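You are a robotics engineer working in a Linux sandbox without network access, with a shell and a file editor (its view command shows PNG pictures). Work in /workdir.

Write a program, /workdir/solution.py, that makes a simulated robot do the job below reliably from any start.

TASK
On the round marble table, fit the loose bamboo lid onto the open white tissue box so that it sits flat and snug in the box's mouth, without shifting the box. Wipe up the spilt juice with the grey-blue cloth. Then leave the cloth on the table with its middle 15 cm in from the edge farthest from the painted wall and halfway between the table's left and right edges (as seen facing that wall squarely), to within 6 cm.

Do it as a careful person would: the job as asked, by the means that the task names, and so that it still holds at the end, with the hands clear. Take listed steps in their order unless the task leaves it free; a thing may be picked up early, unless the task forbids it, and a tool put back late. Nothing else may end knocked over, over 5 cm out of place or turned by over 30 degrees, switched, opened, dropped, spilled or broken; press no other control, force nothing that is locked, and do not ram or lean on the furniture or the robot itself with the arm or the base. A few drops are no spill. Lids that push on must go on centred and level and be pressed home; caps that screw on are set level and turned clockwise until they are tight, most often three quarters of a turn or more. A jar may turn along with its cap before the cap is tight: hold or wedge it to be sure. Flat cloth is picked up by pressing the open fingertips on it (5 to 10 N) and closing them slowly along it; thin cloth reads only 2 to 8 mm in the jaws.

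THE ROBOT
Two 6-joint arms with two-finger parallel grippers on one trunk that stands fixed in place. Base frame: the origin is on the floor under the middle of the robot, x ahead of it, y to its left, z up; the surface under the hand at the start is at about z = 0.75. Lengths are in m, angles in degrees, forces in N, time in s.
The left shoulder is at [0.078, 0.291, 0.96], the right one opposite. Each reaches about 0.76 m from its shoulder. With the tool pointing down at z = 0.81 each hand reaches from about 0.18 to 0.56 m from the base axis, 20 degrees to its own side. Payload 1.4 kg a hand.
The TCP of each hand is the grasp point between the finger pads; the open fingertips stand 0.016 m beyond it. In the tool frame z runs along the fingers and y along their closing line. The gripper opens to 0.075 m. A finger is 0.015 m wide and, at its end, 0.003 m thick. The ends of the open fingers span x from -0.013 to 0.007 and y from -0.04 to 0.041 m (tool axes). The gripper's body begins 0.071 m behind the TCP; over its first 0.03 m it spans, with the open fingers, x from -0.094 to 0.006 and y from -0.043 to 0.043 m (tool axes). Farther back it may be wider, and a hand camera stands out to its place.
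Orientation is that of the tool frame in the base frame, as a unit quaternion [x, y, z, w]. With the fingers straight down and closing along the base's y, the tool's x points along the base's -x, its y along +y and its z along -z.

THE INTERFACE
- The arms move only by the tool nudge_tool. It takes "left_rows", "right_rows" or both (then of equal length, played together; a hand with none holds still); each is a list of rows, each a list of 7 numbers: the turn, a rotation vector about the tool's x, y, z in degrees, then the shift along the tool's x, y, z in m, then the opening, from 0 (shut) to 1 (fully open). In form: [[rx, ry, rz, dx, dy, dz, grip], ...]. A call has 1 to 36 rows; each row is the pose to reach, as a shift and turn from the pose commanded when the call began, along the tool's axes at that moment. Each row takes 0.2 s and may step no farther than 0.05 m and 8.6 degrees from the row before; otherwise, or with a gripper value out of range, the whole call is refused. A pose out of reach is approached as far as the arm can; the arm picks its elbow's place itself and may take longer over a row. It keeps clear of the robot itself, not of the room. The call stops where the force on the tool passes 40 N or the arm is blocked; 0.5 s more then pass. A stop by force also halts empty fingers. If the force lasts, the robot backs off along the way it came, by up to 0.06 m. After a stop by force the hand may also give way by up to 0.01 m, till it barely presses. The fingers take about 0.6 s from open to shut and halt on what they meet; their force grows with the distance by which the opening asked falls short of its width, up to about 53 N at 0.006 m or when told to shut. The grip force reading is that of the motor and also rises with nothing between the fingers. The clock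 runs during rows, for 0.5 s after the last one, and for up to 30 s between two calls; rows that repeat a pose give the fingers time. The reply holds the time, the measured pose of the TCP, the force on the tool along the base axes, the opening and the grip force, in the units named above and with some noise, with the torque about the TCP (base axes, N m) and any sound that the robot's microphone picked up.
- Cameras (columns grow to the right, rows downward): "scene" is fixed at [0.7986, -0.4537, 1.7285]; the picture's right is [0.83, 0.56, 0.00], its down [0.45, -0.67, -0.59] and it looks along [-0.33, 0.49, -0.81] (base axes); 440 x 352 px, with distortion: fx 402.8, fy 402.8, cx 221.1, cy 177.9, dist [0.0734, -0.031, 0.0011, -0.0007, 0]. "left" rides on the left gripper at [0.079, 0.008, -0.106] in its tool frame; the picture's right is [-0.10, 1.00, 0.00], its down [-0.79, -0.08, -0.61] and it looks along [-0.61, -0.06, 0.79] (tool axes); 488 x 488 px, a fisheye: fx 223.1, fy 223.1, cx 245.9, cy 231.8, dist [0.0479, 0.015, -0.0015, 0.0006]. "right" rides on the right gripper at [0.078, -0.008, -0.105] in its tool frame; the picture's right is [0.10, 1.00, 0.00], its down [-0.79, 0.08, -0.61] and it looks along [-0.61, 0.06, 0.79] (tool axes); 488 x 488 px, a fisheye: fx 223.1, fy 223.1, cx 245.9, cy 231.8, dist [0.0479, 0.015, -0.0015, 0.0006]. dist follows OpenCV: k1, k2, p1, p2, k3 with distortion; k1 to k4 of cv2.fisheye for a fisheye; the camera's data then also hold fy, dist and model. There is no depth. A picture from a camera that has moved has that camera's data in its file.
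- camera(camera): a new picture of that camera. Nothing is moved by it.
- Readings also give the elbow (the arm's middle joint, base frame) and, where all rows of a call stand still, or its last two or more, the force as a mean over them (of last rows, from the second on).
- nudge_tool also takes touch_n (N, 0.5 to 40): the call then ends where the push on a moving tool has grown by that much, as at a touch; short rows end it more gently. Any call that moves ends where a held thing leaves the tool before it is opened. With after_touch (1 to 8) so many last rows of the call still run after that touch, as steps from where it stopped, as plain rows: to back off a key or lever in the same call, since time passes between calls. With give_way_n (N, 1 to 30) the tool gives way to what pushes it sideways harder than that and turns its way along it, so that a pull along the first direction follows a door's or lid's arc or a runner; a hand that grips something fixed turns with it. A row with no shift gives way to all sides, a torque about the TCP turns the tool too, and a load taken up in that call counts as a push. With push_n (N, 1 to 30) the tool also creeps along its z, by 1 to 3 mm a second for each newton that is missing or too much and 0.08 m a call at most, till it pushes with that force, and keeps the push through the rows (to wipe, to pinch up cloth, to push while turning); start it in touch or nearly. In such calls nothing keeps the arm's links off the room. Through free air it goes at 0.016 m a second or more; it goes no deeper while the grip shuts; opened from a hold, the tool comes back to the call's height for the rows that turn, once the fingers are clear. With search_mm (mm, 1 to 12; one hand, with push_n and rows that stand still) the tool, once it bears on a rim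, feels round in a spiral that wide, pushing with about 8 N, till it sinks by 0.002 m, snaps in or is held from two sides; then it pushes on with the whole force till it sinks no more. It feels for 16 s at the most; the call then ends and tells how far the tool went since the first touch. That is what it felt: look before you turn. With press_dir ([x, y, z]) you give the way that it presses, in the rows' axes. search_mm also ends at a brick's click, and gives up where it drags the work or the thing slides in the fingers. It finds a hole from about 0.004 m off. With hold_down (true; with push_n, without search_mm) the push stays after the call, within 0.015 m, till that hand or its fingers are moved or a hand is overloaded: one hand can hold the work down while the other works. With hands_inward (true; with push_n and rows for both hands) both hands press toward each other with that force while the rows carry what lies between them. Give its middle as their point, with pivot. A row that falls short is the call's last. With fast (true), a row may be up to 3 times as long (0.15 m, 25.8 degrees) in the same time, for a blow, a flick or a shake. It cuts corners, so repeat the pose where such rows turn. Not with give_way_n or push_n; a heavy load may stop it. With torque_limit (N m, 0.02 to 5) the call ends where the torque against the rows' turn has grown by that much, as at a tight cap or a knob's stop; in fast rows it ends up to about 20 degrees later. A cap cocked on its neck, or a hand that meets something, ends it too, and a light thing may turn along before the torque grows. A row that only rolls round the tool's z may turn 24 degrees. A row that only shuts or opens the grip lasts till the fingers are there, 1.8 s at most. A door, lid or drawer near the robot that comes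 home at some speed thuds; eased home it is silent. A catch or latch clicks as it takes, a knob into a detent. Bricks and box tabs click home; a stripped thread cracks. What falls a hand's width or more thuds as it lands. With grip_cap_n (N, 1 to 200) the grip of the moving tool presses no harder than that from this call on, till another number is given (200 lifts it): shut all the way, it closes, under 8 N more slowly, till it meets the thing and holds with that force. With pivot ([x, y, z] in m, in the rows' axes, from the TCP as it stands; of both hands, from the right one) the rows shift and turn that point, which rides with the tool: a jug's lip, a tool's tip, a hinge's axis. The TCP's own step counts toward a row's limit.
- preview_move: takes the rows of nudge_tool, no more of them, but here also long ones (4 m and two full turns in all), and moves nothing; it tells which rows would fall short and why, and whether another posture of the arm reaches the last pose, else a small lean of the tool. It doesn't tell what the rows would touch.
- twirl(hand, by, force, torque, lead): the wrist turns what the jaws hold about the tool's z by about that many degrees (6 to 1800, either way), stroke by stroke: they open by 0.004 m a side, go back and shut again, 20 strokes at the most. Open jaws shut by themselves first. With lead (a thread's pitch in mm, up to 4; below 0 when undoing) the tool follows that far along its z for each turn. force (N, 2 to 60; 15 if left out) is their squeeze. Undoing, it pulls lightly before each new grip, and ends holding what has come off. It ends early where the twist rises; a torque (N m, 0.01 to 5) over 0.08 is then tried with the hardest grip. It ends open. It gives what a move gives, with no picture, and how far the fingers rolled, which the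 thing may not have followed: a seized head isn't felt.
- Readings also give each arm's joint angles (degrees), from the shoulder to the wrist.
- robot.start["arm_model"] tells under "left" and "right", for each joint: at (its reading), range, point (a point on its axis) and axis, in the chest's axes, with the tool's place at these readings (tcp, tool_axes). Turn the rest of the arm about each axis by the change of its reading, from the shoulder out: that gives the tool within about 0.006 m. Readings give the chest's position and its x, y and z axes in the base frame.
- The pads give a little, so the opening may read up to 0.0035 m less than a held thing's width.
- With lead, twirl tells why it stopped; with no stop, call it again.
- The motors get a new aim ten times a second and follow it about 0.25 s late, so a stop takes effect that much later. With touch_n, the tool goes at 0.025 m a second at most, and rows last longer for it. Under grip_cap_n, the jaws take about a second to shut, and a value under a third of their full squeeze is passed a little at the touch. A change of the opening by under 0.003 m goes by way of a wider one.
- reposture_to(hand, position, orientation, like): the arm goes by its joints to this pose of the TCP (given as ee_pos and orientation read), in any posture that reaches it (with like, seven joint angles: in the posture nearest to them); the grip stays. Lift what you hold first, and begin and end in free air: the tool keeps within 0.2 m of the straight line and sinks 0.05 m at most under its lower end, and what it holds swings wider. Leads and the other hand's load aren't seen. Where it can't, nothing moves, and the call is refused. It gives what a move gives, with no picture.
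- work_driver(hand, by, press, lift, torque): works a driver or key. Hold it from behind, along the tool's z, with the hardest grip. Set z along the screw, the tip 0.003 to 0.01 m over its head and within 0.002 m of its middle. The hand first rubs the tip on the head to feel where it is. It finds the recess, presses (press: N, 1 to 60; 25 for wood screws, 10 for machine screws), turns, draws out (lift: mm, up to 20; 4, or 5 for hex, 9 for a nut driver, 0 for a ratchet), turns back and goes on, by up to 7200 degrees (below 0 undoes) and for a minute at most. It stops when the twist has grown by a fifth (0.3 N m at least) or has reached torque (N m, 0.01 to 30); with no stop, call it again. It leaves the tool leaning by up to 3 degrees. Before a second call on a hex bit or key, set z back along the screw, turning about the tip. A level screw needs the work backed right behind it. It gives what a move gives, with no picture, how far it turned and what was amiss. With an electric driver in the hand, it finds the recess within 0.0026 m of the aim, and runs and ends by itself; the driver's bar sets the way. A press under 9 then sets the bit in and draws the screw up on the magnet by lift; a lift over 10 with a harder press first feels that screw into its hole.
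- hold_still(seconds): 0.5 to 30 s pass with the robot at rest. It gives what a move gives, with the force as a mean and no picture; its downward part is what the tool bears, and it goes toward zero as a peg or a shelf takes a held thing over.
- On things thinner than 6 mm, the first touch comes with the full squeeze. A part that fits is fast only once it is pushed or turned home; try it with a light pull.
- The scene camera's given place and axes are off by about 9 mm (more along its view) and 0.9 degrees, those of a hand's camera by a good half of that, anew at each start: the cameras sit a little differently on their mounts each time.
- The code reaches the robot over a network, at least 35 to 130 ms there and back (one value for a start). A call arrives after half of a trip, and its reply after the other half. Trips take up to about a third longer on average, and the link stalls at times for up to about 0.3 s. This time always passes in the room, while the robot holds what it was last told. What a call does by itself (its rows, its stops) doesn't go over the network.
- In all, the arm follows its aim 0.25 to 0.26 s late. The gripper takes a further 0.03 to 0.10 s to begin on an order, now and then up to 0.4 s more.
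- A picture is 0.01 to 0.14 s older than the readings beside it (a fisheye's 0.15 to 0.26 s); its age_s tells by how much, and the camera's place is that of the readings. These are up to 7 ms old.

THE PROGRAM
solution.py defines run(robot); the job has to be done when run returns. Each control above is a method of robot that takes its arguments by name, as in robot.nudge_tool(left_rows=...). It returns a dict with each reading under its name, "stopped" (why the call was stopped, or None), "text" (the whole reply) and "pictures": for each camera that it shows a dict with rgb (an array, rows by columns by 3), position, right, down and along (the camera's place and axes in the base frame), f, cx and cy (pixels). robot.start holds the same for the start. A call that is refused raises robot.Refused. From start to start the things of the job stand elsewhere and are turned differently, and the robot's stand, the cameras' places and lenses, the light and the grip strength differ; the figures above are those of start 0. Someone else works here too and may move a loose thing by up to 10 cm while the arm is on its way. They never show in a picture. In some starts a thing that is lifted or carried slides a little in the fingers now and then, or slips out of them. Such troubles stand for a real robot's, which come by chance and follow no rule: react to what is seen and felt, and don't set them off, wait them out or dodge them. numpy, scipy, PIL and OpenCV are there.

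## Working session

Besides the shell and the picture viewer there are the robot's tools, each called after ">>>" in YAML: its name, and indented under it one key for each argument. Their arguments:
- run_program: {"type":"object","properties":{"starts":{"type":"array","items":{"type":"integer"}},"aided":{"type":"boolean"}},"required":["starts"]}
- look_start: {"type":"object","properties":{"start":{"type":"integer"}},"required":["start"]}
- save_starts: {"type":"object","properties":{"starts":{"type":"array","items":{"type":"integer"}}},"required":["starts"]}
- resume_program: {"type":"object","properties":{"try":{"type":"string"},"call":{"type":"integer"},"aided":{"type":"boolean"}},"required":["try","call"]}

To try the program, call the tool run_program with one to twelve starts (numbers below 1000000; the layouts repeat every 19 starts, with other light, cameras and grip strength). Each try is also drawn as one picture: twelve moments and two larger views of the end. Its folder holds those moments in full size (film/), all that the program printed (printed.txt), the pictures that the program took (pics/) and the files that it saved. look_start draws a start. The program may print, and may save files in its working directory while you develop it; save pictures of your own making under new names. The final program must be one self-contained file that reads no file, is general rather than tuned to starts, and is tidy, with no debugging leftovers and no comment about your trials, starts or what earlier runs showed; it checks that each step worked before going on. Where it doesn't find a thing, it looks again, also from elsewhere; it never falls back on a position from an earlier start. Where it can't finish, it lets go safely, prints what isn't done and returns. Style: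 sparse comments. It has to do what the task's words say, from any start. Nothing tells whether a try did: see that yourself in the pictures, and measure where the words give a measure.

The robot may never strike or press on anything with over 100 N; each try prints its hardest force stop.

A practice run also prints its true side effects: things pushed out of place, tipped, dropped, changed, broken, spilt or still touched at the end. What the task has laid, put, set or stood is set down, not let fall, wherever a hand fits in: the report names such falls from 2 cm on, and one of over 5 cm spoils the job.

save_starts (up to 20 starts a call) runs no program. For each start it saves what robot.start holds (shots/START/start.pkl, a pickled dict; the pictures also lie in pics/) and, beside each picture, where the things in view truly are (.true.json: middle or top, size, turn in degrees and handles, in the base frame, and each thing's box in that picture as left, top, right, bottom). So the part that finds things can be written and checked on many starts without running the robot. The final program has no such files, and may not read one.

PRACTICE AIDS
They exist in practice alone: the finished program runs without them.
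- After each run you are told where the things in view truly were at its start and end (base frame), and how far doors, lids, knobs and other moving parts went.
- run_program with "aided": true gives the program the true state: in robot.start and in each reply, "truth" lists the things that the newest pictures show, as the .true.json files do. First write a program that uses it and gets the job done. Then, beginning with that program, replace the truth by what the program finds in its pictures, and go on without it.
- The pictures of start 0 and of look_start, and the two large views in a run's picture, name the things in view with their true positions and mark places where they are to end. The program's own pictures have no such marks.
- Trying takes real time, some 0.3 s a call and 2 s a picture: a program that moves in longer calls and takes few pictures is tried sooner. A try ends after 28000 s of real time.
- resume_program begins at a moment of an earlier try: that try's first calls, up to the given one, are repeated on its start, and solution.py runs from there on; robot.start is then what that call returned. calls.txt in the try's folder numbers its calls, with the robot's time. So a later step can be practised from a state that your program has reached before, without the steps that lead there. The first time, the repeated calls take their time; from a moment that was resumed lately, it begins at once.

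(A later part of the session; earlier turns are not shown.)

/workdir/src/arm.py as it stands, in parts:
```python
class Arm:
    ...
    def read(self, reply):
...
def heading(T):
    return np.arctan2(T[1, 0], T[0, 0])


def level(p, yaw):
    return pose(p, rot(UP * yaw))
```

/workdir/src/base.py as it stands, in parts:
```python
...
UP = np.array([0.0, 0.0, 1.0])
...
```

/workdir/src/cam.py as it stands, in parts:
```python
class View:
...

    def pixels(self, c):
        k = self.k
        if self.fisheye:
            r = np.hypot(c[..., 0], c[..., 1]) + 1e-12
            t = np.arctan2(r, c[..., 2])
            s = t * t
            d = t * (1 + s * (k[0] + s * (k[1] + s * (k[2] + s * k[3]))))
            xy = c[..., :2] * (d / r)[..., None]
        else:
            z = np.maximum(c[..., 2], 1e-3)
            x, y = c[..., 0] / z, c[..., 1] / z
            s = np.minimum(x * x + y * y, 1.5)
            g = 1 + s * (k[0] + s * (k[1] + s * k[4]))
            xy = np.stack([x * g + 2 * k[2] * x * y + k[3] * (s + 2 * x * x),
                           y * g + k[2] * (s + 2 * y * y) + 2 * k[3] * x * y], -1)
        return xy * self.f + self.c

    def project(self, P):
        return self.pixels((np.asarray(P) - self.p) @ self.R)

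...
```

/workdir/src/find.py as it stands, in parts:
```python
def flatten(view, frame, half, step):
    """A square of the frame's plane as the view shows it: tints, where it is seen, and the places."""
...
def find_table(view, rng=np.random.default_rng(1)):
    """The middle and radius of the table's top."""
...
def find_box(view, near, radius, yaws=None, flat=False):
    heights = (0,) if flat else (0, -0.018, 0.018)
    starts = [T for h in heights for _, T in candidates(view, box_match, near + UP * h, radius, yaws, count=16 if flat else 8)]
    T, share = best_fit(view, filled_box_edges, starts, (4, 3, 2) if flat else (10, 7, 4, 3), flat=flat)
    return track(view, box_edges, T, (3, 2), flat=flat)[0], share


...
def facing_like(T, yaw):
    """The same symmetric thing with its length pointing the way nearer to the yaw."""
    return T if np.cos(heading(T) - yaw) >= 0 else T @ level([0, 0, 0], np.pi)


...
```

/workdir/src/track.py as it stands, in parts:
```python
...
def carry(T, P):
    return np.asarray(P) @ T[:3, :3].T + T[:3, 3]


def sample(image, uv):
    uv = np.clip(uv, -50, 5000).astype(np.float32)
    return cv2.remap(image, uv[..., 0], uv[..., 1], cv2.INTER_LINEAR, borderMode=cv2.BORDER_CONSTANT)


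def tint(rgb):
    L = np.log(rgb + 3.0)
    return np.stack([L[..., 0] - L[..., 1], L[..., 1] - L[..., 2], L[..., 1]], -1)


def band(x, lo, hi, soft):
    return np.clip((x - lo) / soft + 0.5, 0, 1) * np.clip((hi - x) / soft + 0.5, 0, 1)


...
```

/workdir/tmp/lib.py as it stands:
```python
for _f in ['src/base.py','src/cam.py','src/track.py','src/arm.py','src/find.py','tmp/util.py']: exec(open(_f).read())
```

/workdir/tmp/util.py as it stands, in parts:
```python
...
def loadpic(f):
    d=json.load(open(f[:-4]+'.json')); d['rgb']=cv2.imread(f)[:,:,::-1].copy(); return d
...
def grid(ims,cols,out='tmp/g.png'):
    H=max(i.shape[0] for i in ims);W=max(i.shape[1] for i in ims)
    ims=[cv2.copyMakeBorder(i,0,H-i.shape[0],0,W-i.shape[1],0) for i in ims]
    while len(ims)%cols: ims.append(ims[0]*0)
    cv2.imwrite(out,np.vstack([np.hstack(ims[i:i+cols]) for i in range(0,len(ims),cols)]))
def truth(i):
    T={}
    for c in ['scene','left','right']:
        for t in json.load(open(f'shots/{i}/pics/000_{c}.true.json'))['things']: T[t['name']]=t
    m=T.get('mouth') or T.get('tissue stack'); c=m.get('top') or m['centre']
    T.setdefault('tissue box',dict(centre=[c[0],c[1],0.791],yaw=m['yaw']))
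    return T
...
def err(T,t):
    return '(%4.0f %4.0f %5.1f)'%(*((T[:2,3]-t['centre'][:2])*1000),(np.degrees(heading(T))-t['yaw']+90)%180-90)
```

>>> resume_program:
  try: "runs/012_start0"
  call: 79
  aided: true

```text
start 0: the program ran to its end; ended at 177 s after 40 calls; force stops 0; side effects: none; picture: runs/013_start0/film.png
truly, at the start (base frame, m): bamboo lid middle [0.479, 0.371, 0.756], turned 46.0 degrees; mouth top [0.63, 0.148, 0.827], turned -45.0 degrees; microfibre cloth middle [0.338, 0.052, 0.757], its own corners [[0.42, -0.021, 0.772], [0.443, -0.016, 0.753], [0.441, -0.018, 0.757], [0.416, -0.021, 0.757]], 26% lying open; round marble table top [0.568, 0.073, 0.75], turned -45.0 degrees; tissue middle [0.628, 0.146, 0.818], its own corners [[0.532, 0.182, 0.818], [0.665, 0.051, 0.818], [0.665, 0.051, 0.819], [0.532, 0.182, 0.819]], 55% lying open; tissue stack middle [0.63, 0.148, 0.786], turned -45.0 degrees; tissue box middle [0.63, 0.148, 0.791], turned -45.0 degrees
truly, at the end (base frame, m): bamboo lid middle [0.63, 0.148, 0.834], turned -45.0 degrees; mouth top [0.63, 0.148, 0.827], turned -45.0 degrees; microfibre cloth middle [0.389, -0.077, 0.767], its own corners [[0.456, -0.059, 0.751], [0.478, -0.029, 0.756], [0.476, -0.034, 0.756], [0.455, -0.046, 0.757]], 16% lying open; round marble table top [0.568, 0.073, 0.75], turned -45.0 degrees; tissue middle [0.628, 0.146, 0.818], its own corners [[0.532, 0.182, 0.818], [0.665, 0.051, 0.818], [0.665, 0.051, 0.819], [0.532, 0.182, 0.819]], 55% lying open; tissue box middle [0.63, 0.148, 0.791], turned -45.0 degrees
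F [-4.  -3.8  6.4] op 0.0107  
#9 t111 r [ 0.4191 -0.035   0.8738] err [ 1.1 -3.   3.8] [-0.  -0.5 -0.2] F [-4.6 -4.6 -0.9] op 0.0107  
#10 look right micro [0.422, -0.033, 0.845] yNone tNone 0.897
#11 look scene micro [0.423, -0.034, 0.845] yNone tNone 0.897
#12 look scene micro [0.422, -0.033, 0.845] yNone tNone 0.897
#13 t123 r [ 0.4183 -0.1087  0.7878] err [ 0.3  3.3 -2.2] [-0.1  0.3 -0.4] F [4.5 3.2 0.3] op 0.0106  
#14 t125 r [ 0.4173 -0.11    0.7832] err [-0.7  2.  13.4] [ 0.1  0.2 -0.4] F [3.7 1.7 6.3] op 0.0107  
#15 t126 r [ 0.4174 -0.1099  0.7824] err [-0.6  2.1 17.2] [ 0.1  0.2 -0.4] F [-1.1 -0.7  7.1] op 0.0107  
#16 t132 r [ 0.404  -0.1184  0.7814] err [ 6.  -6.4 16.2] [-0.3 -1.  -0.4] F [-3.7 -4.4  6.9] op 0.0106  
#17 t134 r [ 0.4187 -0.0348  0.8711] err [ 0.7 -2.8  1.1] [-0.  -0.5 -0.2] F [-9.1 -7.3 -1.7] op 0.0106  
#18 look right micro [0.422, -0.034, 0.843] yNone tNone 0.895
#19 look scene micro [0.422, -0.033, 0.843] yNone tNone 0.895
#20 look scene micro [0.422, -0.033, 0.842] yNone tNone 0.895
#21 t146 r [ 0.4185 -0.1102  0.7863] err [ 0.5  1.8 -3.7] [ 0.   0.6 -0.5] F [ 5.4  4.2 -0.6] op 0.0106  
#22 t148 r [ 0.418  -0.1107  0.7821] err [ 0.   1.3 13.8] [ 0.2  0.3 -0.4] F [2.6 0.6 6.5] op 0.0107  
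#23 t149 r [ 0.4178 -0.1103  0.7816] err [-0.2  1.7 17.5] [ 0.2  0.3 -0.4] F [ 1.7 -0.1  7.1] op 0.0107  
#24 t154 r [ 0.4043 -0.1179  0.7809] err [ 6.3 -5.9 16.8] [-0.4 -1.1 -0.4] F [-2.7 -4.8  7.8] op 0.0106  
#25 t156 r [ 0.4191 -0.035   0.8716] err [ 1.1 -3.   1.6] [-0.1 -0.4 -0.3] F [-5.9 -4.2 -2.2] op 0.0106  
#26 look right micro [0.421, -0.033, 0.842] yNone tNone 0.894
#27 look scene micro [0.422, -0.034, 0.842] yNone tNone 0.894
#28 look scene micro [0.422, -0.033, 0.842] yNone tNone 0.894
#29 t169 r [ 0.3926 -0.0989  0.7852] err [3.6 7.1 5.2] [ 0.9 -0.9 -0.6] F [2.9 3.2 2.3] op 0.0106  
#30 t170 r [ 0.3926 -0.0993  0.7843] err [3.6 6.7 7.1] [ 1.1 -0.9 -0.5] F [0.8 1.5 2.6] op 0.0106  
#31 look right micro [0.395, -0.084, 0.77] yNone tNone 0.814
#32 t172 r [ 0.3922 -0.103   0.7816] err [3.2 3.  4.4] [ 0.5 -1.  -0.2] F [1.  0.9 2.1] op 0.0747  
#33 look right micro [0.39, -0.074, 0.767] yNone tNone 0.813
#34 t174 r [ 0.3886 -0.1068  0.9209] err [-0.4 -0.8 -6.3] [-0.5  0.7 -0.1] F [-0.1  0.4 -1.2] op 0.0747  
#35 look right micro [0.389, -0.077, 0.767] yNone tNone 0.801
#36 t177 r [ 0.2538 -0.3005  0.9998] err [ 3.8 -0.5 -0.2] [-0.4 -0.4 -0.1] F [5.  1.9 1.9] op 0.0747  
#37 look scene micro [0.389, -0.077, 0.767] yNone tNone 0.801
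```

```bash
cd /workdir; python - <<'E'
import glob,cv2,numpy as np
exec(open('tmp/util.py').read())
R=sorted(glob.glob('runs/013_start0/pics/*right.png')); S=sorted(glob.glob('runs/013_start0/pics/*scene.png')); print(R,S)
g=lambda im:(255*(im/255.)**0.75).astype(np.uint8)
def st(im):
    m=np.median(im.reshape(-1,3),0); return np.clip((im/m-1)*400+150,0,255).astype(np.uint8)
R=R[-7:]; S=S[-8:]
ims=[cv2.resize(cv2.imread(f)[20:260,20:260],(400,400),interpolation=cv2.INTER_CUBIC) for f in R[:4]]
ims+=[st(cv2.resize(cv2.imread(f)[230:310,120:200],(400,400),interpolation=cv2.INTER_CUBIC)) for f in [S[0],S[1],S[3],S[5]]]
ims+=[cv2.resize(cv2.imread(f)[0:400,44:444],(400,400)) for f in R[4:]]+[g(cv2.resize(cv2.imread(S[-1])[100:350,90:340],(400,400)))]
grid(ims,4)
E
```

```text
['runs/013_start0/pics/102_right.png', 'runs/013_start0/pics/110_right.png', 'runs/013_start0/pics/121_right.png', 'runs/013_start0/pics/132_right.png', 'runs/013_start0/pics/139_right.png', 'runs/013_start0/pics/141_right.png', 'runs/013_start0/pics/143_right.png'] ['runs/013_start0/pics/103_scene.png', 'runs/013_start0/pics/111_scene.png', 'runs/013_start0/pics/114_scene.png', 'runs/013_start0/pics/122_scene.png', 'runs/013_start0/pics/125_scene.png', 'runs/013_start0/pics/133_scene.png', 'runs/013_start0/pics/136_scene.png', 'runs/013_start0/pics/146_scene.png']
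```

View /workdir/tmp/g.png

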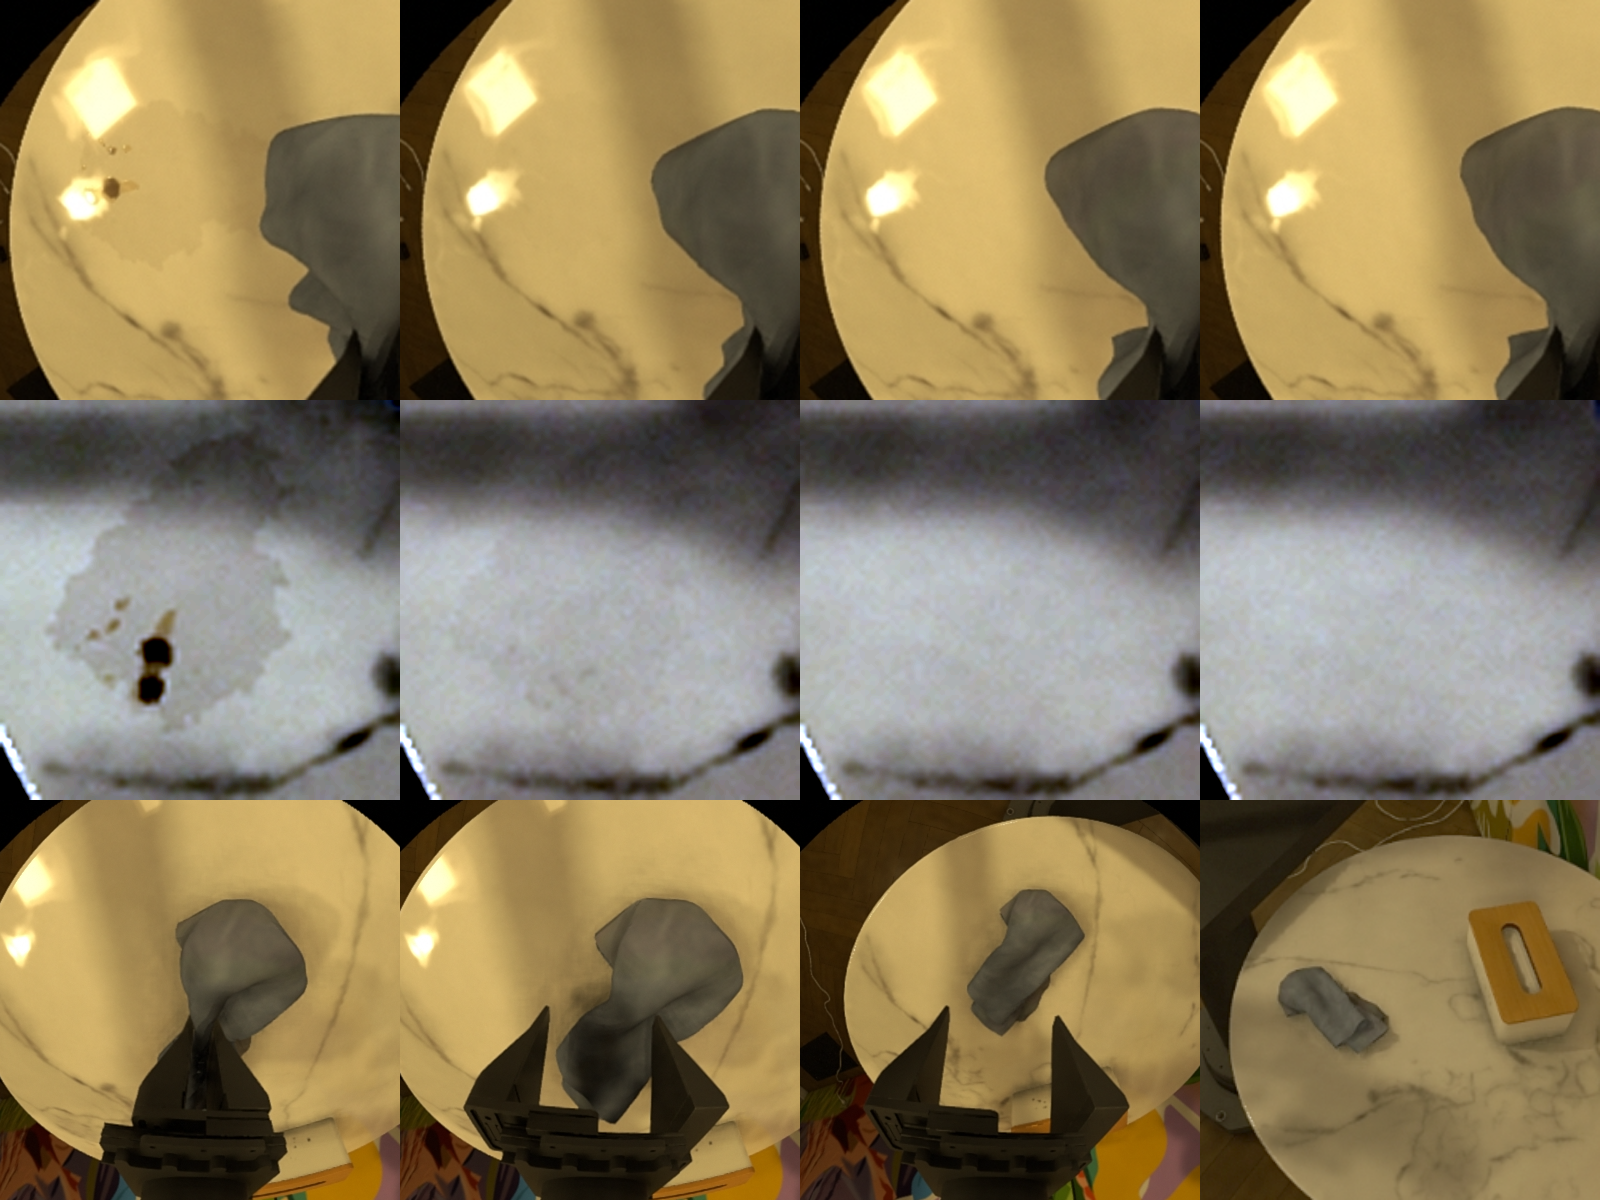

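```bash
cd /workdir; cat > tmp/a.py <<'E'
exec(open('tmp/lib.py').read())
ims=[]
F=[f'shots/{i}/pics/000_scene.png' for i in (0,1,4,9,17,18)]+['runs/012_start0/pics/%s.png'%n for n in('060_right','076_right','083_scene','096_scene')]+['runs/013_start0/pics/102_right.png']+[f'shots/{i}/pics/000_right.png' for i in (1,4,9,17)]
for f in F:
    v=View(loadpic(f)); t=tint(cv2.GaussianBlur(v.soft,(0,0),0.8))-v.marble
    blue=band(t[...,0]+t[...,1],-0.9,-0.24,0.08)*band(t[...,0],-0.4,-0.05,0.04)*band(t[...,2],-1.25,0.3,0.2)
    juice=band(t[...,0],0.13,0.7,0.05)*band(t[...,1],0.15,1.3,0.1)
    im=(255*(v.rgb[:,:,::-1]/255.)**0.7).astype(np.uint8)
    im[(blue*v.seen>0.5)]=(255,100,0); im[(juice*v.seen>0.5)]=(0,0,255)
    ims.append(cv2.resize(im,None,fx=350/im.shape[1],fy=350/im.shape[1],interpolation=cv2.INTER_AREA))
grid(ims,5)
E
python tmp/a.py
```

```text
(no output)
```

View /workdir/tmp/g.png

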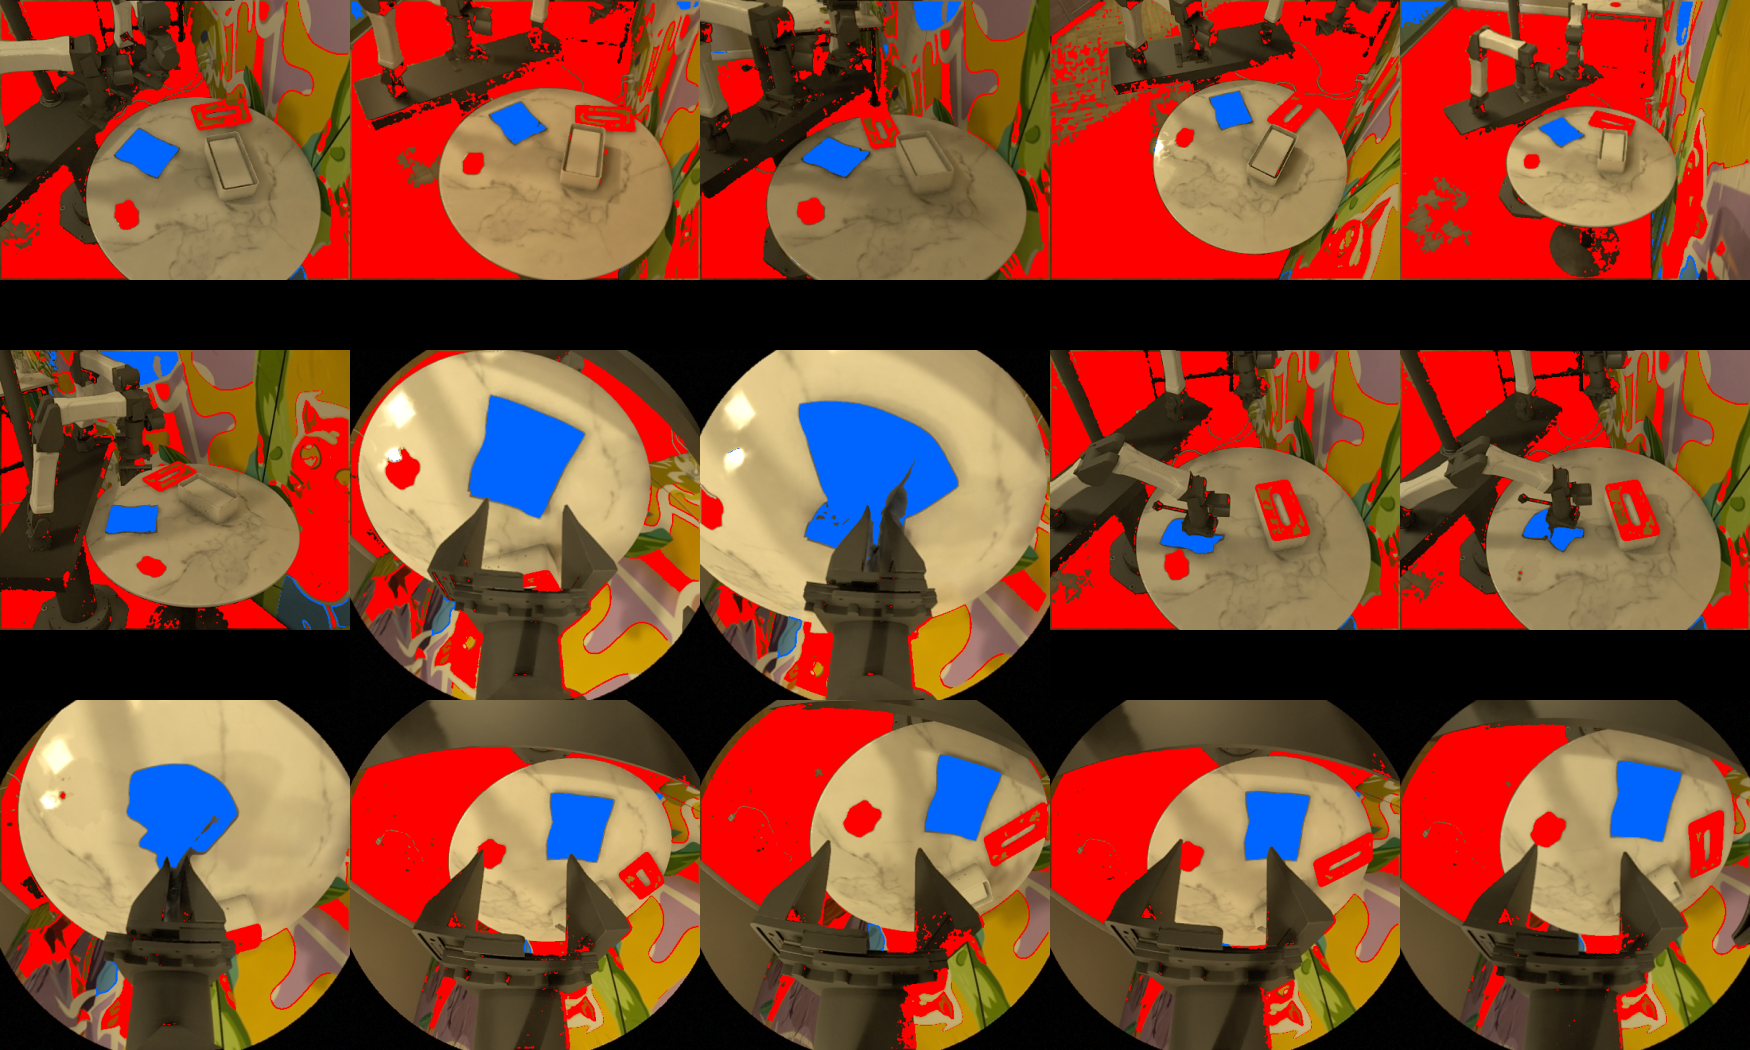

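```bash
cd /workdir; cat >> src/find.py <<'E'


def cloth_like(t):
    return (band(t[..., 0] + t[..., 1], -0.9, -0.24, 0.08) * band(t[..., 0], -0.4, -0.05, 0.04)
            * band(t[..., 2], -1.3, 0.3, 0.2)) > 0.5


def juice_like(t):
    return band(t[..., 0], 0.13, 0.7, 0.05) * band(t[..., 1], 0.15, 1.3, 0.1) * band(t[..., 2], -1.2, 0.3, 0.2) > 0.5


def patches(view, like, centre, radius, step=0.003):
    """The places of each patch of a colour on a level disc, largest first."""
    t, seen, P = flatten(view, level(centre, 0), radius, step)
    mask = like(cv2.GaussianBlur(t, (0, 0), 0.7)) & seen & (np.linalg.norm(P - centre, axis=-1) < radius)
    count, label = cv2.connectedComponents(cv2.dilate(mask.astype(np.uint8), np.ones((3, 3))))
    return sorted((P[mask & (label == i)] for i in range(1, count)), key=len, reverse=True)


def find_wall(one, other, centre, radius):
    """The level direction to the upright painted plane on which two views agree, and how well they do."""
    tints = [tint(cv2.GaussianBlur(v.soft, (0, 0), 2.0))[..., :2] - v.marble[:2] for v in (one, other)]
    painted = (np.linalg.norm(tints[0] * [2, 1], axis=-1) > 0.4) & (one.soft.max(-1) > 50) & (one.seen > 0)
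    busy = np.linalg.norm(np.gradient(tints[0] * [2, 1], axis=(0, 1)), axis=(0, 3)) * painted
    y, x = np.argwhere(busy > np.percentile(busy[painted], 60))[::23].T
    rays, colours = one.rays(np.c_[x, y]), tints[0][y, x]

    def agreement(angle, distances):
        n = np.array([np.cos(angle), np.sin(angle), 0])
        reach = (distances[:, None] + (centre - one.p) @ n) / np.maximum(rays @ n, 1e-3)
        uv = other.project(one.p + reach[..., None] * rays)
        miss = np.linalg.norm((sample(tints[1], uv) - colours) * [2, 1], axis=-1)
        return np.mean(np.exp(-miss / 0.15) * sample(other.seen, uv) * (reach > 0) * (reach < 2), 1)

    distances = np.arange(radius - 0.04, radius + 0.4, 0.008)
    angles = np.radians(np.arange(0, 360, 2.0))
    scores = np.array([agreement(a, distances).max() for a in angles])
    best = angles[scores.argmax()]
    near = np.cos(angles - best) > np.cos(np.radians(25))
    return np.array([np.cos(best), np.sin(best), 0]), scores.max() / (scores[~near].max() + 1e-6)
E
python - <<'E'
s=open('/workdir/src/cam.py').read()
s=s.replace('''    def pixels(self, c):''','''    def moved(self, T):
        other = copy.copy(self)
        other.p, other.R = carry(T, self.p), T[:3, :3] @ self.R
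        return other

    def pixels(self, c):''')
open('/workdir/src/cam.py','w').write(s)
E
cat > tmp/a.py <<'E'
exec(open('tmp/lib.py').read())
import time
S=View(loadpic('runs/011_start0/pics/000_scene.png'))
c,r,_=find_table(S); box,_=find_box(S,c+UP*0.082,r-.05,flat=True); box=facing_like(box,-.7)
V=[]
for n in ('003','005'):
    v=View(loadpic(f'runs/011_start0/pics/{n}_right.png'))
    B,s=find_box(v,box[:3,3],0.1,heading(box)+np.radians([-6,-3,0,3,6])); V.append(v.moved(box@np.linalg.inv(B)))
for a,b in [(V[0],V[1]),(V[1],V[0]),(S,V[0]),(V[0],S),(V[1],S)]:
    t0=time.time(); n,s=find_wall(a,b,c,r); print(np.degrees(np.arctan2(n[1],n[0])),s,time.time()-t0)
E
python tmp/a.py
```

```text
50.0 1.9427801724374345 1.6857151985168457
50.0 1.8689652172468951 2.435312509536743
46.0 2.812434389928739 0.7577269077301025
46.0 2.7220251136153655 1.7699387073516846
46.0 2.7876868206279837 2.272022008895874
```

```bash
cd /workdir; cat > src/base.py <<'E'
"""Fit the bamboo lid on the tissue box, wipe up the juice and leave the cloth at its place.

The left hand carries the lid while the right hand's camera guides it; then the right hand wipes.
Poses are 4 x 4 matrices in the base frame; lengths are in metres, angles in radians.
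"""
import copy
import functools
import itertools

import cv2
import numpy as np
from scipy.spatial.transform import Rotation

UP = np.array([0.0, 0.0, 1.0])
TABLE_Z = 0.75
LID = dict(length=0.226, width=0.126, corner=0.0132, plate=0.008, height=0.013, slot=0.144, gap=0.0338)
BOX = dict(length=0.2224, width=0.1234, corner=0.0142, height=0.082, wall=0.003, taper=0.004, tissues=(0.193, 0.096))
RIM_Z = TABLE_Z + BOX["height"]
CLOTH_Z = TABLE_Z + 0.018
CLOTH_INSET = 0.15
HAND_CAMERA = np.array([0.079, 0.0, -0.106])
HAND_SHAPE = np.array(
    [(x, y, z) for y in (-0.043, 0, 0.043) for x, z in
     [(-0.013, 0.016), (0.007, 0.016), (0.007, -0.03), (-0.045, -0.025), (0.006, -0.071), (-0.094, -0.071)]]
    + [HAND_CAMERA + corner for corner in itertools.product((-0.022, 0.022), repeat=3)])


class GiveUp(Exception):
    pass


# Geometry

def rot(v):
    return cv2.Rodrigues(np.asarray(v, float))[0]


def rotvec(R):
    return Rotation.from_matrix(R).as_rotvec()


def pose(p, R=np.eye(3)):
    T = np.eye(4)
    T[:3, :3], T[:3, 3] = R, p
    return T


def level(p, yaw):
    return pose(p, rot(UP * yaw))


def shifted(T, shift):
    return pose(T[:3, 3] + shift, T[:3, :3])


def at_height(T, z):
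    return shifted(T, UP * (z - T[2, 3]))


def heading(T):
    return np.arctan2(T[1, 0], T[0, 0])


def carry(T, P):
    return np.asarray(P) @ T[:3, :3].T + T[:3, 3]


def apart(A, B):
    """Level distance between two poses, and the angle between them."""
    return np.linalg.norm((A - B)[:2, 3]), np.linalg.norm(rotvec(A[:3, :3] @ B[:3, :3].T))


def facing_like(T, yaw):
    """The pose of a symmetric thing with its length pointing the way nearer to the yaw."""
    return T if np.cos(heading(T) - yaw) >= 0 else T @ level([0, 0, 0], np.pi)


def tool_axes(yaw, lean):
    """Fingers down, leaning so that they point toward the yaw."""
    return rot(UP * yaw) @ rot([0, -lean, 0]) @ np.diag([-1.0, 1.0, -1.0])


def between(A, B, step):
    shift, turn = B[:3, 3] - A[:3, 3], rotvec(B[:3, :3] @ A[:3, :3].T)
    n = int(np.ceil(max(np.linalg.norm(shift) / step, np.linalg.norm(turn) / min(0.13, 5 * step), 1e-6)))
    return [pose(A[:3, 3] + shift * k / n, rot(turn * k / n) @ A[:3, :3]) for k in range(1, n + 1)]


def clearance(hand, box):
    """Distance of the open hand from the box."""
    half = np.array([BOX["length"], BOX["width"], BOX["height"] + LID["plate"]]) / 2
    out = np.abs(carry(np.linalg.inv(box) @ hand, HAND_SHAPE) + UP * (BOX["height"] - half[2])) - half
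    return np.min(np.linalg.norm(np.maximum(out, 0), axis=1) + np.minimum(out.max(1), 0))


@functools.cache
def rounded(length, width, radius, spacing):
    """Points and outward normals round a rounded rectangle."""
    a, b = length / 2 - radius, width / 2 - radius
    corners = np.array([(a, b, 0), (-a, b, 0), (-a, -b, 0), (a, -b, 0)])
    points, angles = [], []
    for i, (start, end) in enumerate(zip(corners, np.roll(corners, -1, 0))):
        n = max(2, round(np.pi / 2 * radius / spacing))
        points += [start] * n
        angles += [i + (k + 0.5) / n for k in range(n)]
        n = round(np.linalg.norm(end - start) / spacing)
        points += [start + (end - start) * (k + 0.5) / n for k in range(n)]
        angles += [i + 1] * n
    angles = np.array(angles) * np.pi / 2
    normals = np.c_[np.cos(angles), np.sin(angles), 0 * angles]
    return np.array(points) + radius * normals, normals
E
cat > src/cam.py <<'E'


# Pictures

def sample(image, uv):
    uv = np.clip(uv, -50, 5000).astype(np.float32)
    return cv2.remap(image, uv[..., 0], uv[..., 1], cv2.INTER_LINEAR, borderMode=cv2.BORDER_CONSTANT)


def tint(rgb):
    """Red over green, green over blue, and brightness, as logarithms."""
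    L = np.log(rgb + 3.0)
    return np.stack([L[..., 0] - L[..., 1], L[..., 1] - L[..., 2], L[..., 1]], -1)


def band(x, lo, hi, soft):
    return np.clip((x - lo) / soft + 0.5, 0, 1) * np.clip((hi - x) / soft + 0.5, 0, 1)


# The colour tests take tints less that of the marble, which cancels the light and the camera's cast.

def woody(t):
    return band(t[..., 0], 0.16, 0.6, 0.08) * band(t[..., 1], 0.4, 2.5, 0.2)


def stony(t):
    return band(t[..., 0], -0.09, 0.13, 0.05) * band(t[..., 1], -0.18, 0.27, 0.1) * band(t[..., 2], -0.85, 3, 0.3)


def cloth_like(t):
    return (band(t[..., 0] + t[..., 1], -0.9, -0.24, 0.08) * band(t[..., 0], -0.4, -0.05, 0.04)
            * band(t[..., 2], -1.3, 0.2, 0.2))


def juice_like(t):
    return band(t[..., 0], 0.13, 0.7, 0.05) * band(t[..., 1], 0.15, 1.3, 0.1) * band(t[..., 2], -1.2, 0.3, 0.2)


class View:
    def __init__(self, picture):
        self.p = np.array(picture["position"], float)
        self.R = Rotation.from_matrix(np.array([picture[k] for k in ("right", "down", "along")], float).T).as_matrix()
        self.f = np.array([picture["f"], picture.get("fy", picture["f"])], float)
        self.c = np.array([picture["cx"], picture["cy"]], float)
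        self.k = np.array(picture.get("dist", np.zeros(5)), float)
        self.fisheye = picture.get("model") == "fisheye"
        self.soft = cv2.GaussianBlur(np.asarray(picture["rgb"], np.float32), (0, 0), 0.6)
        h, w = self.soft.shape[:2]
        y, x = np.mgrid[:h, :w]
        self.seen = ((x > 1) & (y > 1) & (x < w - 2) & (y < h - 2)).astype(np.float32)
        if self.fisheye:
            self.seen *= np.hypot(x - self.c[0], y - self.c[1]) < 1.17 * self.f[0]
        t = tint(self.soft)
        self.marble = self.marble_tint(t, (self.seen > 0), np.stack([x, y], -1))

    def marble_tint(self, t, seen, pixels):
        """The commonest bright colour among what lies at the table's height before the robot."""
        t, pixels = t[::3, ::3][seen[::3, ::3]], pixels[::3, ::3][seen[::3, ::3]]
        rays = self.rays(pixels)
        places = self.p + rays * ((TABLE_Z - self.p[2]) / np.minimum(rays[:, 2:], -1e-3))
        t = t[(np.linalg.norm(places[:, :2] - [0.55, 0], axis=1) < 0.45) & (t[:, 1] < 1.1)]
        if len(t) < 50:
            return np.full(3, 9.0)
        t = t[t[:, 2] > np.percentile(t[:, 2], 90) - 0.45]
        middle = np.median(t, 0)
        for width in (0.4, 0.2, 0.1):
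            middle = np.average(t, 0, np.exp(-np.linalg.norm((t - middle) * [2, 1, 0], axis=1) / width))
        return middle

    def moved(self, T):
        other = copy.copy(self)
        other.p, other.R = carry(T, self.p), T[:3, :3] @ self.R
        return other

    def masked(self, cover):
        other = copy.copy(self)
        other.seen = self.seen * (cv2.dilate(cover.astype(np.uint8), np.ones((3, 3)), iterations=1 + self.fisheye) == 0)
        return other

    def without(self, points):
        """The same view, blind where a convex thing with these points covers it."""
        hull = cv2.convexHull(np.round(np.clip(self.project(points), -3000, 3000)).astype(np.int32))
        return self.masked(cv2.fillConvexPoly(np.zeros(self.seen.shape, np.uint8), hull, 1))

    def without_hands(self):
        t = tint(self.soft) - self.marble
        dark = (t[..., 2] < -0.9) & (t[..., 0] < 0.14)
        return self.masked(cv2.morphologyEx(dark.astype(np.uint8), cv2.MORPH_OPEN, np.ones((4, 4))))

    def project(self, P):
        c, k = (np.asarray(P) - self.p) @ self.R, self.k
        if self.fisheye:
            r = np.hypot(c[..., 0], c[..., 1]) + 1e-12
            t = np.arctan2(r, c[..., 2])
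            s = t * t
            xy = c[..., :2] * (t * (1 + s * (k[0] + s * (k[1] + s * (k[2] + s * k[3])))) / r)[..., None]
        else:
            z = np.maximum(c[..., 2], 1e-3)
            x, y = c[..., 0] / z, c[..., 1] / z
            s = np.minimum(x * x + y * y, 1.5)
            g = 1 + s * (k[0] + s * (k[1] + s * k[4]))
            xy = np.stack([x * g + 2 * k[2] * x * y + k[3] * (s + 2 * x * x),
                           y * g + k[2] * (s + 2 * y * y) + 2 * k[3] * x * y], -1)
        return xy * self.f + self.c

    def rays(self, uv):
        xy = (np.asarray(uv, float) - self.c) / self.f
        if self.fisheye:
            d = np.hypot(*xy.T) + 1e-12
            t = np.linspace(0, 1.7, 400)
            t = np.interp(d, t * (1 + np.polyval(np.r_[self.k[3::-1], 0], t * t)), t)
            c = np.c_[xy * (np.sin(t) / d)[:, None], np.cos(t)]
        else:
            c = np.c_[cv2.undistortPoints(xy[:, None], np.eye(3), self.k)[:, 0], np.ones(len(xy))]
        return c / np.linalg.norm(c, axis=1)[:, None] @ self.R.T

    def flatten(self, frame, half, step):
        """A square of the frame's plane: its tints, where it is seen, and its places."""
        s = np.arange(-half, half + step / 2, step)
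        a, b = np.meshgrid(s, s)
        P = carry(frame, np.stack([a, b, 0 * a], -1))
        uv = self.project(P)
        return tint(sample(self.soft, uv)) - self.marble, sample(self.seen, uv) > 0.99, P
E
cat > src/track.py <<'E'


# Fitting the lid and the box to their edges. Their frames lie in the middle of the top and of the rim.

ANY, BRIGHT, DARK, WOOD = range(4)


def edges(P, across, kind, keep=slice(None), along=None, weight=1.0):
    """Rows of point, direction along the edge, direction out across it, what lies inside it, and weight."""
    along = np.cross(UP, across) if along is None else np.broadcast_to(along, P.shape)
    return np.c_[P, along, across, np.full(len(P), kind), np.full(len(P), weight)][keep]


def facing(P, normals, eye):
    return np.sum(normals * (eye - P), 1) / np.linalg.norm(eye - P, axis=1)


def lid_edges(eye):
    P, n = rounded(LID["length"], LID["width"], LID["corner"], 0.003)
    S, m = rounded(LID["slot"], LID["gap"], LID["gap"] / 2, 0.003)
    near, near_slot = facing(P, n, eye) > 0, facing(S, m, eye) > 0
    return np.r_[edges(P, n, WOOD, ~near), edges(P - UP * LID["plate"], n, WOOD, near),
                 edges(S, -m, WOOD, near_slot), edges(S, -m, BRIGHT, ~near_slot)]


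def box_edges(eye):
    P, n = rounded(BOX["length"], BOX["width"], BOX["corner"], 0.003)
    foot = P - UP * BOX["height"] - BOX["taper"] * n
    side = facing(P, n, eye)
    rows = [edges(P, n, BRIGHT), edges(P - BOX["wall"] * n, n, DARK), edges(foot, n, ANY, side > 0.15, weight=0.15)]
    for i in np.flatnonzero(side * np.roll(side, 1) < 0):
        upright = np.linspace(P[i], foot[i], 22)[1:-2]
        rows.append(edges(upright, np.tile(n[i], (len(upright), 1)), ANY, along=UP, weight=0.3))
    return np.concatenate(rows)


def filled_box_edges(eye):
    """With the tissues, which lie loose and so only serve to tell the box from other things."""
    P, n = rounded(*BOX["tissues"], 0.002, 0.003)
    P = P - UP * 0.014
    at_rim = P + (eye - P) * (0.014 / (eye - P)[:, 2:])
    shown = (np.abs(at_rim[:, :2]) < np.array([BOX["length"], BOX["width"]]) / 2 - 0.005).all(1)
    return np.r_[box_edges(eye), edges(P, n, BRIGHT, shown)]


def lid_outline(T):
    P = rounded(LID["length"], LID["width"], LID["corner"], 0.006)[0]
    return carry(T, np.r_[P, P - UP * LID["plate"], P * [0.95, 0.91, 1] - UP * LID["height"]])


def box_outline(T):
    P = rounded(BOX["length"], BOX["width"], BOX["corner"], 0.006)[0]
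    return carry(T, np.r_[P, P - UP * BOX["height"]])


def edges_across(view, E, T, reach):
    """Search the picture across each model edge; gives where edges lie along these lines and how well they suit."""
    uv = view.project(carry(T, E[:, :3]))
    along = view.project(carry(T, E[:, :3] + 1e-4 * E[:, 3:6])) - uv
    across = view.project(carry(T, E[:, :3] + 1e-4 * E[:, 6:9])) - uv
    length = np.linalg.norm(along, axis=1) + 1e-12
    along /= length[:, None]
    n = along[:, ::-1] * [1, -1]
    n *= np.where(np.sum(n * across, 1) < 0, -1, 1)[:, None]
    s = np.arange(-reach - 3, reach + 3.1, 0.5)
    at = uv[:, None] + s[None, :, None] * n[:, None]
    c = sum(sample(view.soft, at + k * along[:, None]) for k in (-1, 0, 1)) / 3
    g = np.zeros_like(c)
    g[:, 1:-1] = (c[:, 2:] - c[:, :-2]) / (c[:, 2:] + c[:, :-2] + 40).mean(-1, keepdims=True)
    rise, kind = g.sum(-1) / np.sqrt(3), E[:, 9:10]
    score = np.select([kind == BRIGHT, kind == DARK], [-rise, rise], np.linalg.norm(g, axis=-1))
    wood = woody(tint(c) - view.marble)
    suits = np.where(kind == WOOD, np.roll(wood, 4, 1) * (1 - 0.8 * np.roll(wood, -4, 1)), 1.0)
    a, b = np.roll(score, 1, 1), np.roll(score, -1, 1)
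    peak = (score > a) & (score >= b) & (np.abs(s) <= reach) & (sample(view.seen, at) > 0.99)
    where = s + 0.25 * np.clip((a - b) / np.minimum(a - 2 * score + b, -1e-9), -1, 1)
    merit = peak * suits * np.clip(score - 0.006, 0, None) / (np.abs(score) + 0.03)
    return uv, n, where, merit, E[:, 10] * np.minimum(1, length * 10)


def track(view, model, T, reaches, slack=(0.02, 0.08), flat=False):
    """Fit a pose, looking so many pixels far in each round; also gives the share of the edges that were found."""
    first = T
    prior = 1 / np.repeat(slack, 3) ** 2
    if flat:
        prior[2:5] = 1e12
    for reach in reaches:
        whole = model(carry(np.linalg.inv(T), view.p))
        E = whole[sample(view.seen, view.project(carry(T, whole[:, :3]))[None])[0] > 0.99]
        if len(E) < 12:
            return first, 0.0
        uv, n, where, merit, weight = edges_across(view, E, T, reach)
        for spread in np.geomspace(0.7 * reach, max(0.25 * reach, 0.7), 6):
            P = carry(T, E[:, :3])
            now = view.project(P)
            gap = where - np.sum(n * (now - uv), 1)[:, None]
            vote = merit * np.exp(-0.5 * (gap / spread) ** 2)
            best = np.arange(len(E)), vote.argmax(1)
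            w = vote[best] * weight / (1 + spread) ** 2
            D = np.stack([np.sum(n * (view.project(P + 1e-5 * a) - now), 1) for a in np.eye(3)], 1) / 1e-5
            J = np.c_[D, np.cross(P - T[:3, 3], D)]
            off = np.r_[T[:3, 3] - first[:3, 3], rotvec(T[:3, :3] @ first[:3, :3].T)]
            step = np.linalg.solve(J.T @ (J * w[:, None]) + np.diag(prior), J.T @ (w * gap[best]) - prior * off)
            T = pose(T[:3, 3] + step[:3], rot(step[3:]) @ T[:3, :3])
    found = np.minimum(merit[best] / 0.4, 1) * np.exp(-0.5 * (gap[best] / 1.2) ** 2)
    return T, np.average(found, weights=weight) * min(1.0, len(E) / len(whole) / 0.4)


def best_fit(view, model, starts, reaches, **options):
    T = max((track(view, model, T, reaches, **options) for T in starts), key=lambda fit: fit[1])[0]
    return track(view, model, T, (3, 3, 2), **options)
E
cat > src/find.py <<'E'


# Finding things

def inside(length, width, radius, step):
    """Depth inside a rounded rectangle on a grid a little larger than the lid, and where its ends are nearest."""
    a, b = np.meshgrid(*[np.arange(-int(h / step), int(h / step) + 1) * step for h in (0.13, 0.08)])
    a, b = np.abs(a) - length / 2 + radius, np.abs(b) - width / 2 + radius
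    return radius - np.hypot(np.maximum(a, 0), np.maximum(b, 0)) - np.minimum(np.maximum(a, b), 0), a > b


def correlate(image, pattern):
    return cv2.filter2D(image.astype(np.float32), -1, pattern.astype(np.float32), borderType=cv2.BORDER_CONSTANT)


def lid_match(t, seen, step):
    outer = inside(LID["length"], LID["width"], LID["corner"], step)[0]
    slot = inside(LID["slot"], LID["gap"], LID["gap"] / 2, step)[0]
    pattern = ((outer > 0) & (slot < 0)) - 0.7 * ((outer < -0.003) & (outer > -0.016)) - 1.0 * (slot > 0.006)
    return correlate((2 * woody(t) - 1) * seen, pattern)


def box_match(t, seen, step):
    depth, end = inside(BOX["length"], BOX["width"], BOX["corner"], step)
    rim = np.exp(-0.5 * ((depth - 0.003) / 0.003) ** 2)
    down, across = np.abs(np.gradient(cv2.GaussianBlur(t[..., 2], (0, 0), 0.5)))
    ends = np.clip(across - down, 0, None) / (across + 0.03) * seen
    sides = np.clip(down - across, 0, None) / (down + 0.03) * seen
    coloured = (1 - stony(t * [1, 1, 0])) * seen
    return ((correlate(ends, 1.5 * rim * end) + correlate(sides, rim * ~end)) / rim.sum()
            - correlate(coloured, depth > 0) / np.sum(depth > 0))


def candidates(view, match, centre, radius, yaws, count, step=0.003):
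    """The level poses near a point at which a pattern suits best."""
    found = []
    for yaw in yaws:
        t, seen, P = view.flatten(level(centre, yaw), radius + 0.13, step)
        score = np.where(np.linalg.norm(P - centre, axis=-1) < radius, match(t, seen, step), -1e9)
        tops = np.argwhere(score == cv2.dilate(score, np.ones((7, 7))))
        found += [(score[i, j], P[i, j], yaw) for i, j in tops[np.argsort(-score[tuple(tops.T)])[:3]]]
    kept = []
    for _, p, yaw in sorted(found, key=lambda f: -f[0]):
        if len(kept) < count and all(np.linalg.norm(p - q) + 0.06 * abs(yaw - y) > 0.008 for q, y in kept):
            kept.append((p, yaw))
    return [level(p, yaw) for p, yaw in kept]


def yaws_about(yaw, spread=np.pi / 2):
    return yaw + np.arange(-spread, spread + 1e-6, np.radians(4))


def find_box(view, near, radius, yaws):
    """A hand's camera knows its own place less well than the fixed one, so its fits are left free to tilt."""
    flat = not view.fisheye
    starts = [T for h in ([0] if flat else [0, -0.018, 0.018])
              for T in candidates(view, box_match, near + UP * h, radius, yaws, 20 if flat else 8)]
    T, share = best_fit(view, filled_box_edges, starts, (4, 3, 2) if flat else (10, 7, 4, 3), flat=flat)
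    return track(view, box_edges, T, (3, 2), flat=flat)[0], share


def find_lid(view, near, radius, yaws, heights=(0,), slack=(0.02, 0.08)):
    flat, view = not view.fisheye, view.without_hands()
    starts = [T for h in heights for T in candidates(view, lid_match, near + UP * h, radius, yaws, 5)]
    return best_fit(view, lid_edges, starts, (4, 3, 2) if flat else (20, 14, 8, 4, 3), flat=flat, slack=slack)


def follow_lid(view, guess):
    """The lid near a guess; where it isn't, it may have tipped about its width or length."""
    view = view.without_hands()
    fit = best_fit(view, lid_edges, [guess], (20, 14, 8, 4, 3))
    if fit[1] < 0.75:
        tips = [(0, a, 0) for a in (-0.3, -0.15, 0, 0.15, 0.3, 0.5)] + [(a, 0, 0) for a in (-0.2, 0.2)]
        starts = [fit[0]] + [guess @ pose(UP * h, rot(tip)) for tip in tips for h in (-0.01, 0.01)]
        fit = best_fit(view, lid_edges, starts, (40, 25, 14, 8, 4, 3), slack=(0.03, 0.3))
    return facing_like(fit[0], heading(guess)), fit[1]


def find_table(view):
    """The middle and radius of the marble top, or None."""
    t, seen, P = view.flatten(level([0.55, 0, TABLE_Z], 0), 0.75, 0.005)
    top = cv2.morphologyEx(((stony(t) > 0.5) & seen).astype(np.uint8), cv2.MORPH_OPEN, np.ones((5, 5)))
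    outlines = cv2.findContours(top, cv2.RETR_EXTERNAL, cv2.CHAIN_APPROX_NONE)[0]
    if not outlines:
        return None
    x, y = max(outlines, key=cv2.contourArea)[:, 0].T
    xy = P[y, x, :2][cv2.erode(seen.astype(np.uint8), np.ones((5, 5)))[y, x] > 0]
    if len(xy) < 100:
        return None

    def circle(q):
        c = np.linalg.lstsq(np.c_[2 * q, np.ones(len(q))], np.sum(q * q, 1), rcond=None)[0]
        return c[:2], np.sqrt(abs(c[2] + c[:2] @ c[:2]))

    def on(centre, radius):
        return np.abs(np.linalg.norm(xy - centre, axis=1) - radius) < 0.008

    picks = np.random.default_rng(0).integers(len(xy), size=(300, 3))
    rim = max((on(*circle(xy[pick])) for pick in picks), key=np.sum)
    centre, radius = circle(xy[rim])
    round_enough = 0.25 < radius < 0.6 and rim.sum() * 0.0055 > 0.35 * 2 * np.pi * radius
    return (np.r_[centre, TABLE_Z], radius) if round_enough else None


def patches(view, like, centre, radius, step=0.003):
    """The places of each patch of a colour on a level disc, largest first."""
    t, seen, P = view.flatten(level(centre, 0), radius, step)
    mask = (like(cv2.GaussianBlur(t, (0, 0), 0.7)) > 0.5) & seen & (np.linalg.norm(P - centre, axis=-1) < radius)
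    count, label = cv2.connectedComponents(cv2.dilate(mask.astype(np.uint8), np.ones((3, 3))))
    return sorted((P[mask & (label == i)] for i in range(1, count)), key=len, reverse=True)


def find_cloth(view, near, radius):
    """The middle of the cloth, or None."""
    found = patches(view, cloth_like, np.r_[near[:2], CLOTH_Z], radius)
    return found[0].mean(0) if found and len(found[0]) > 500 else None


def find_wall(one, other, centre, radius):
    """The direction from the table to the upright painted plane on which two views agree, or None."""
    tints = [(tint(cv2.GaussianBlur(v.soft, (0, 0), 2.0)) - v.marble)[..., :2] * [2, 1] for v in (one, other)]
    painted = (np.linalg.norm(tints[0], axis=-1) > 0.4) & (one.soft.max(-1) > 40) & (one.seen > 0)
    if painted.sum() < 2000:
        return None
    busy = np.linalg.norm(np.gradient(tints[0], axis=(0, 1)), axis=(0, 3)) * painted
    y, x = np.argwhere(busy > np.percentile(busy[painted], 60))[::13].T
    rays, colours = one.rays(np.c_[x, y]), tints[0][y, x]
    distances = np.arange(radius - 0.04, radius + 0.4, 0.008)

    def agreement(n):
        reach = (distances[:, None] + (centre - one.p) @ n) / np.maximum(rays @ n, 1e-3)
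        uv = other.project(one.p + reach[..., None] * rays)
        miss = np.linalg.norm(sample(tints[1], uv) - colours, axis=-1)
        return np.mean(np.exp(-miss / 0.15) * sample(other.seen, uv) * (reach > 0) * (reach < 2), 1).max()

    angles = np.radians(np.arange(0, 360, 2.0))
    normals = np.c_[np.cos(angles), np.sin(angles), 0 * angles]
    scores = np.array([agreement(n) for n in normals])
    best = normals[scores.argmax()]
    return best if scores.max() > 1.4 * scores[normals @ best < np.cos(np.radians(25))].max() else None
E
cat > src/arm.py <<'E'


# The arms

class Chain:
    def __init__(self, model, chest):
        self.use = [i for i, (lo, hi) in enumerate(model["range"]) if hi > lo]
        self.at = np.radians(model["at"])[self.use]
        self.lo, self.hi = (np.radians(model["range"])[self.use] + [0.02, -0.02]).T
        self.point = np.array(model["point"])[self.use] + chest
        self.axis = np.array(model["axis"])[self.use]
        self.tool = pose(np.array(model["tcp"]) + chest, np.array(model["tool_axes"]).T)

    def forward(self, q):
        """The tool's pose, and a point on each joint's axis with its direction."""
        T, points, axes = np.eye(4), [], []
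        for axis, point, turn in zip(self.axis, self.point, q - self.at):
            points.append(carry(T, point))
            axes.append(T[:3, :3] @ axis)
            R = rot(axis * turn)
            T = T @ pose(point - R @ point, R)
        return T @ self.tool, np.array(points), np.array(axes)

    def solve(self, target, q):
        """The joint angles that come nearest to a pose, and whether they reach it."""
        for _ in range(60):
            T, points, axes = self.forward(q)
            error = np.r_[(target - T)[:3, 3], 0.2 * rotvec(target[:3, :3] @ T[:3, :3].T)]
            if np.abs(error).max() < 2e-4:
                return q, True
            J = np.vstack([np.cross(axes, T[:3, 3] - points).T, 0.2 * axes.T])
            for _ in range(2):
                step = np.linalg.solve(J.T @ J + 2e-4 * np.eye(len(q)), J.T @ error)
                J[:, ((q <= self.lo) & (step < 0)) | ((q >= self.hi) & (step > 0))] = 0
            q = np.clip(q + step / max(1, np.abs(step).max() / 0.3), self.lo, self.hi)
        return q, False


class Arm:
    def __init__(self, robot, side):
        self.robot, self.side = robot, side
        self.chain = Chain(robot.start["arm_model"][side], np.array(robot.start["chest position"]))
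        self.read(robot.start)
        self.aim, self.sure, self.grip = self.pose, True, 1.0
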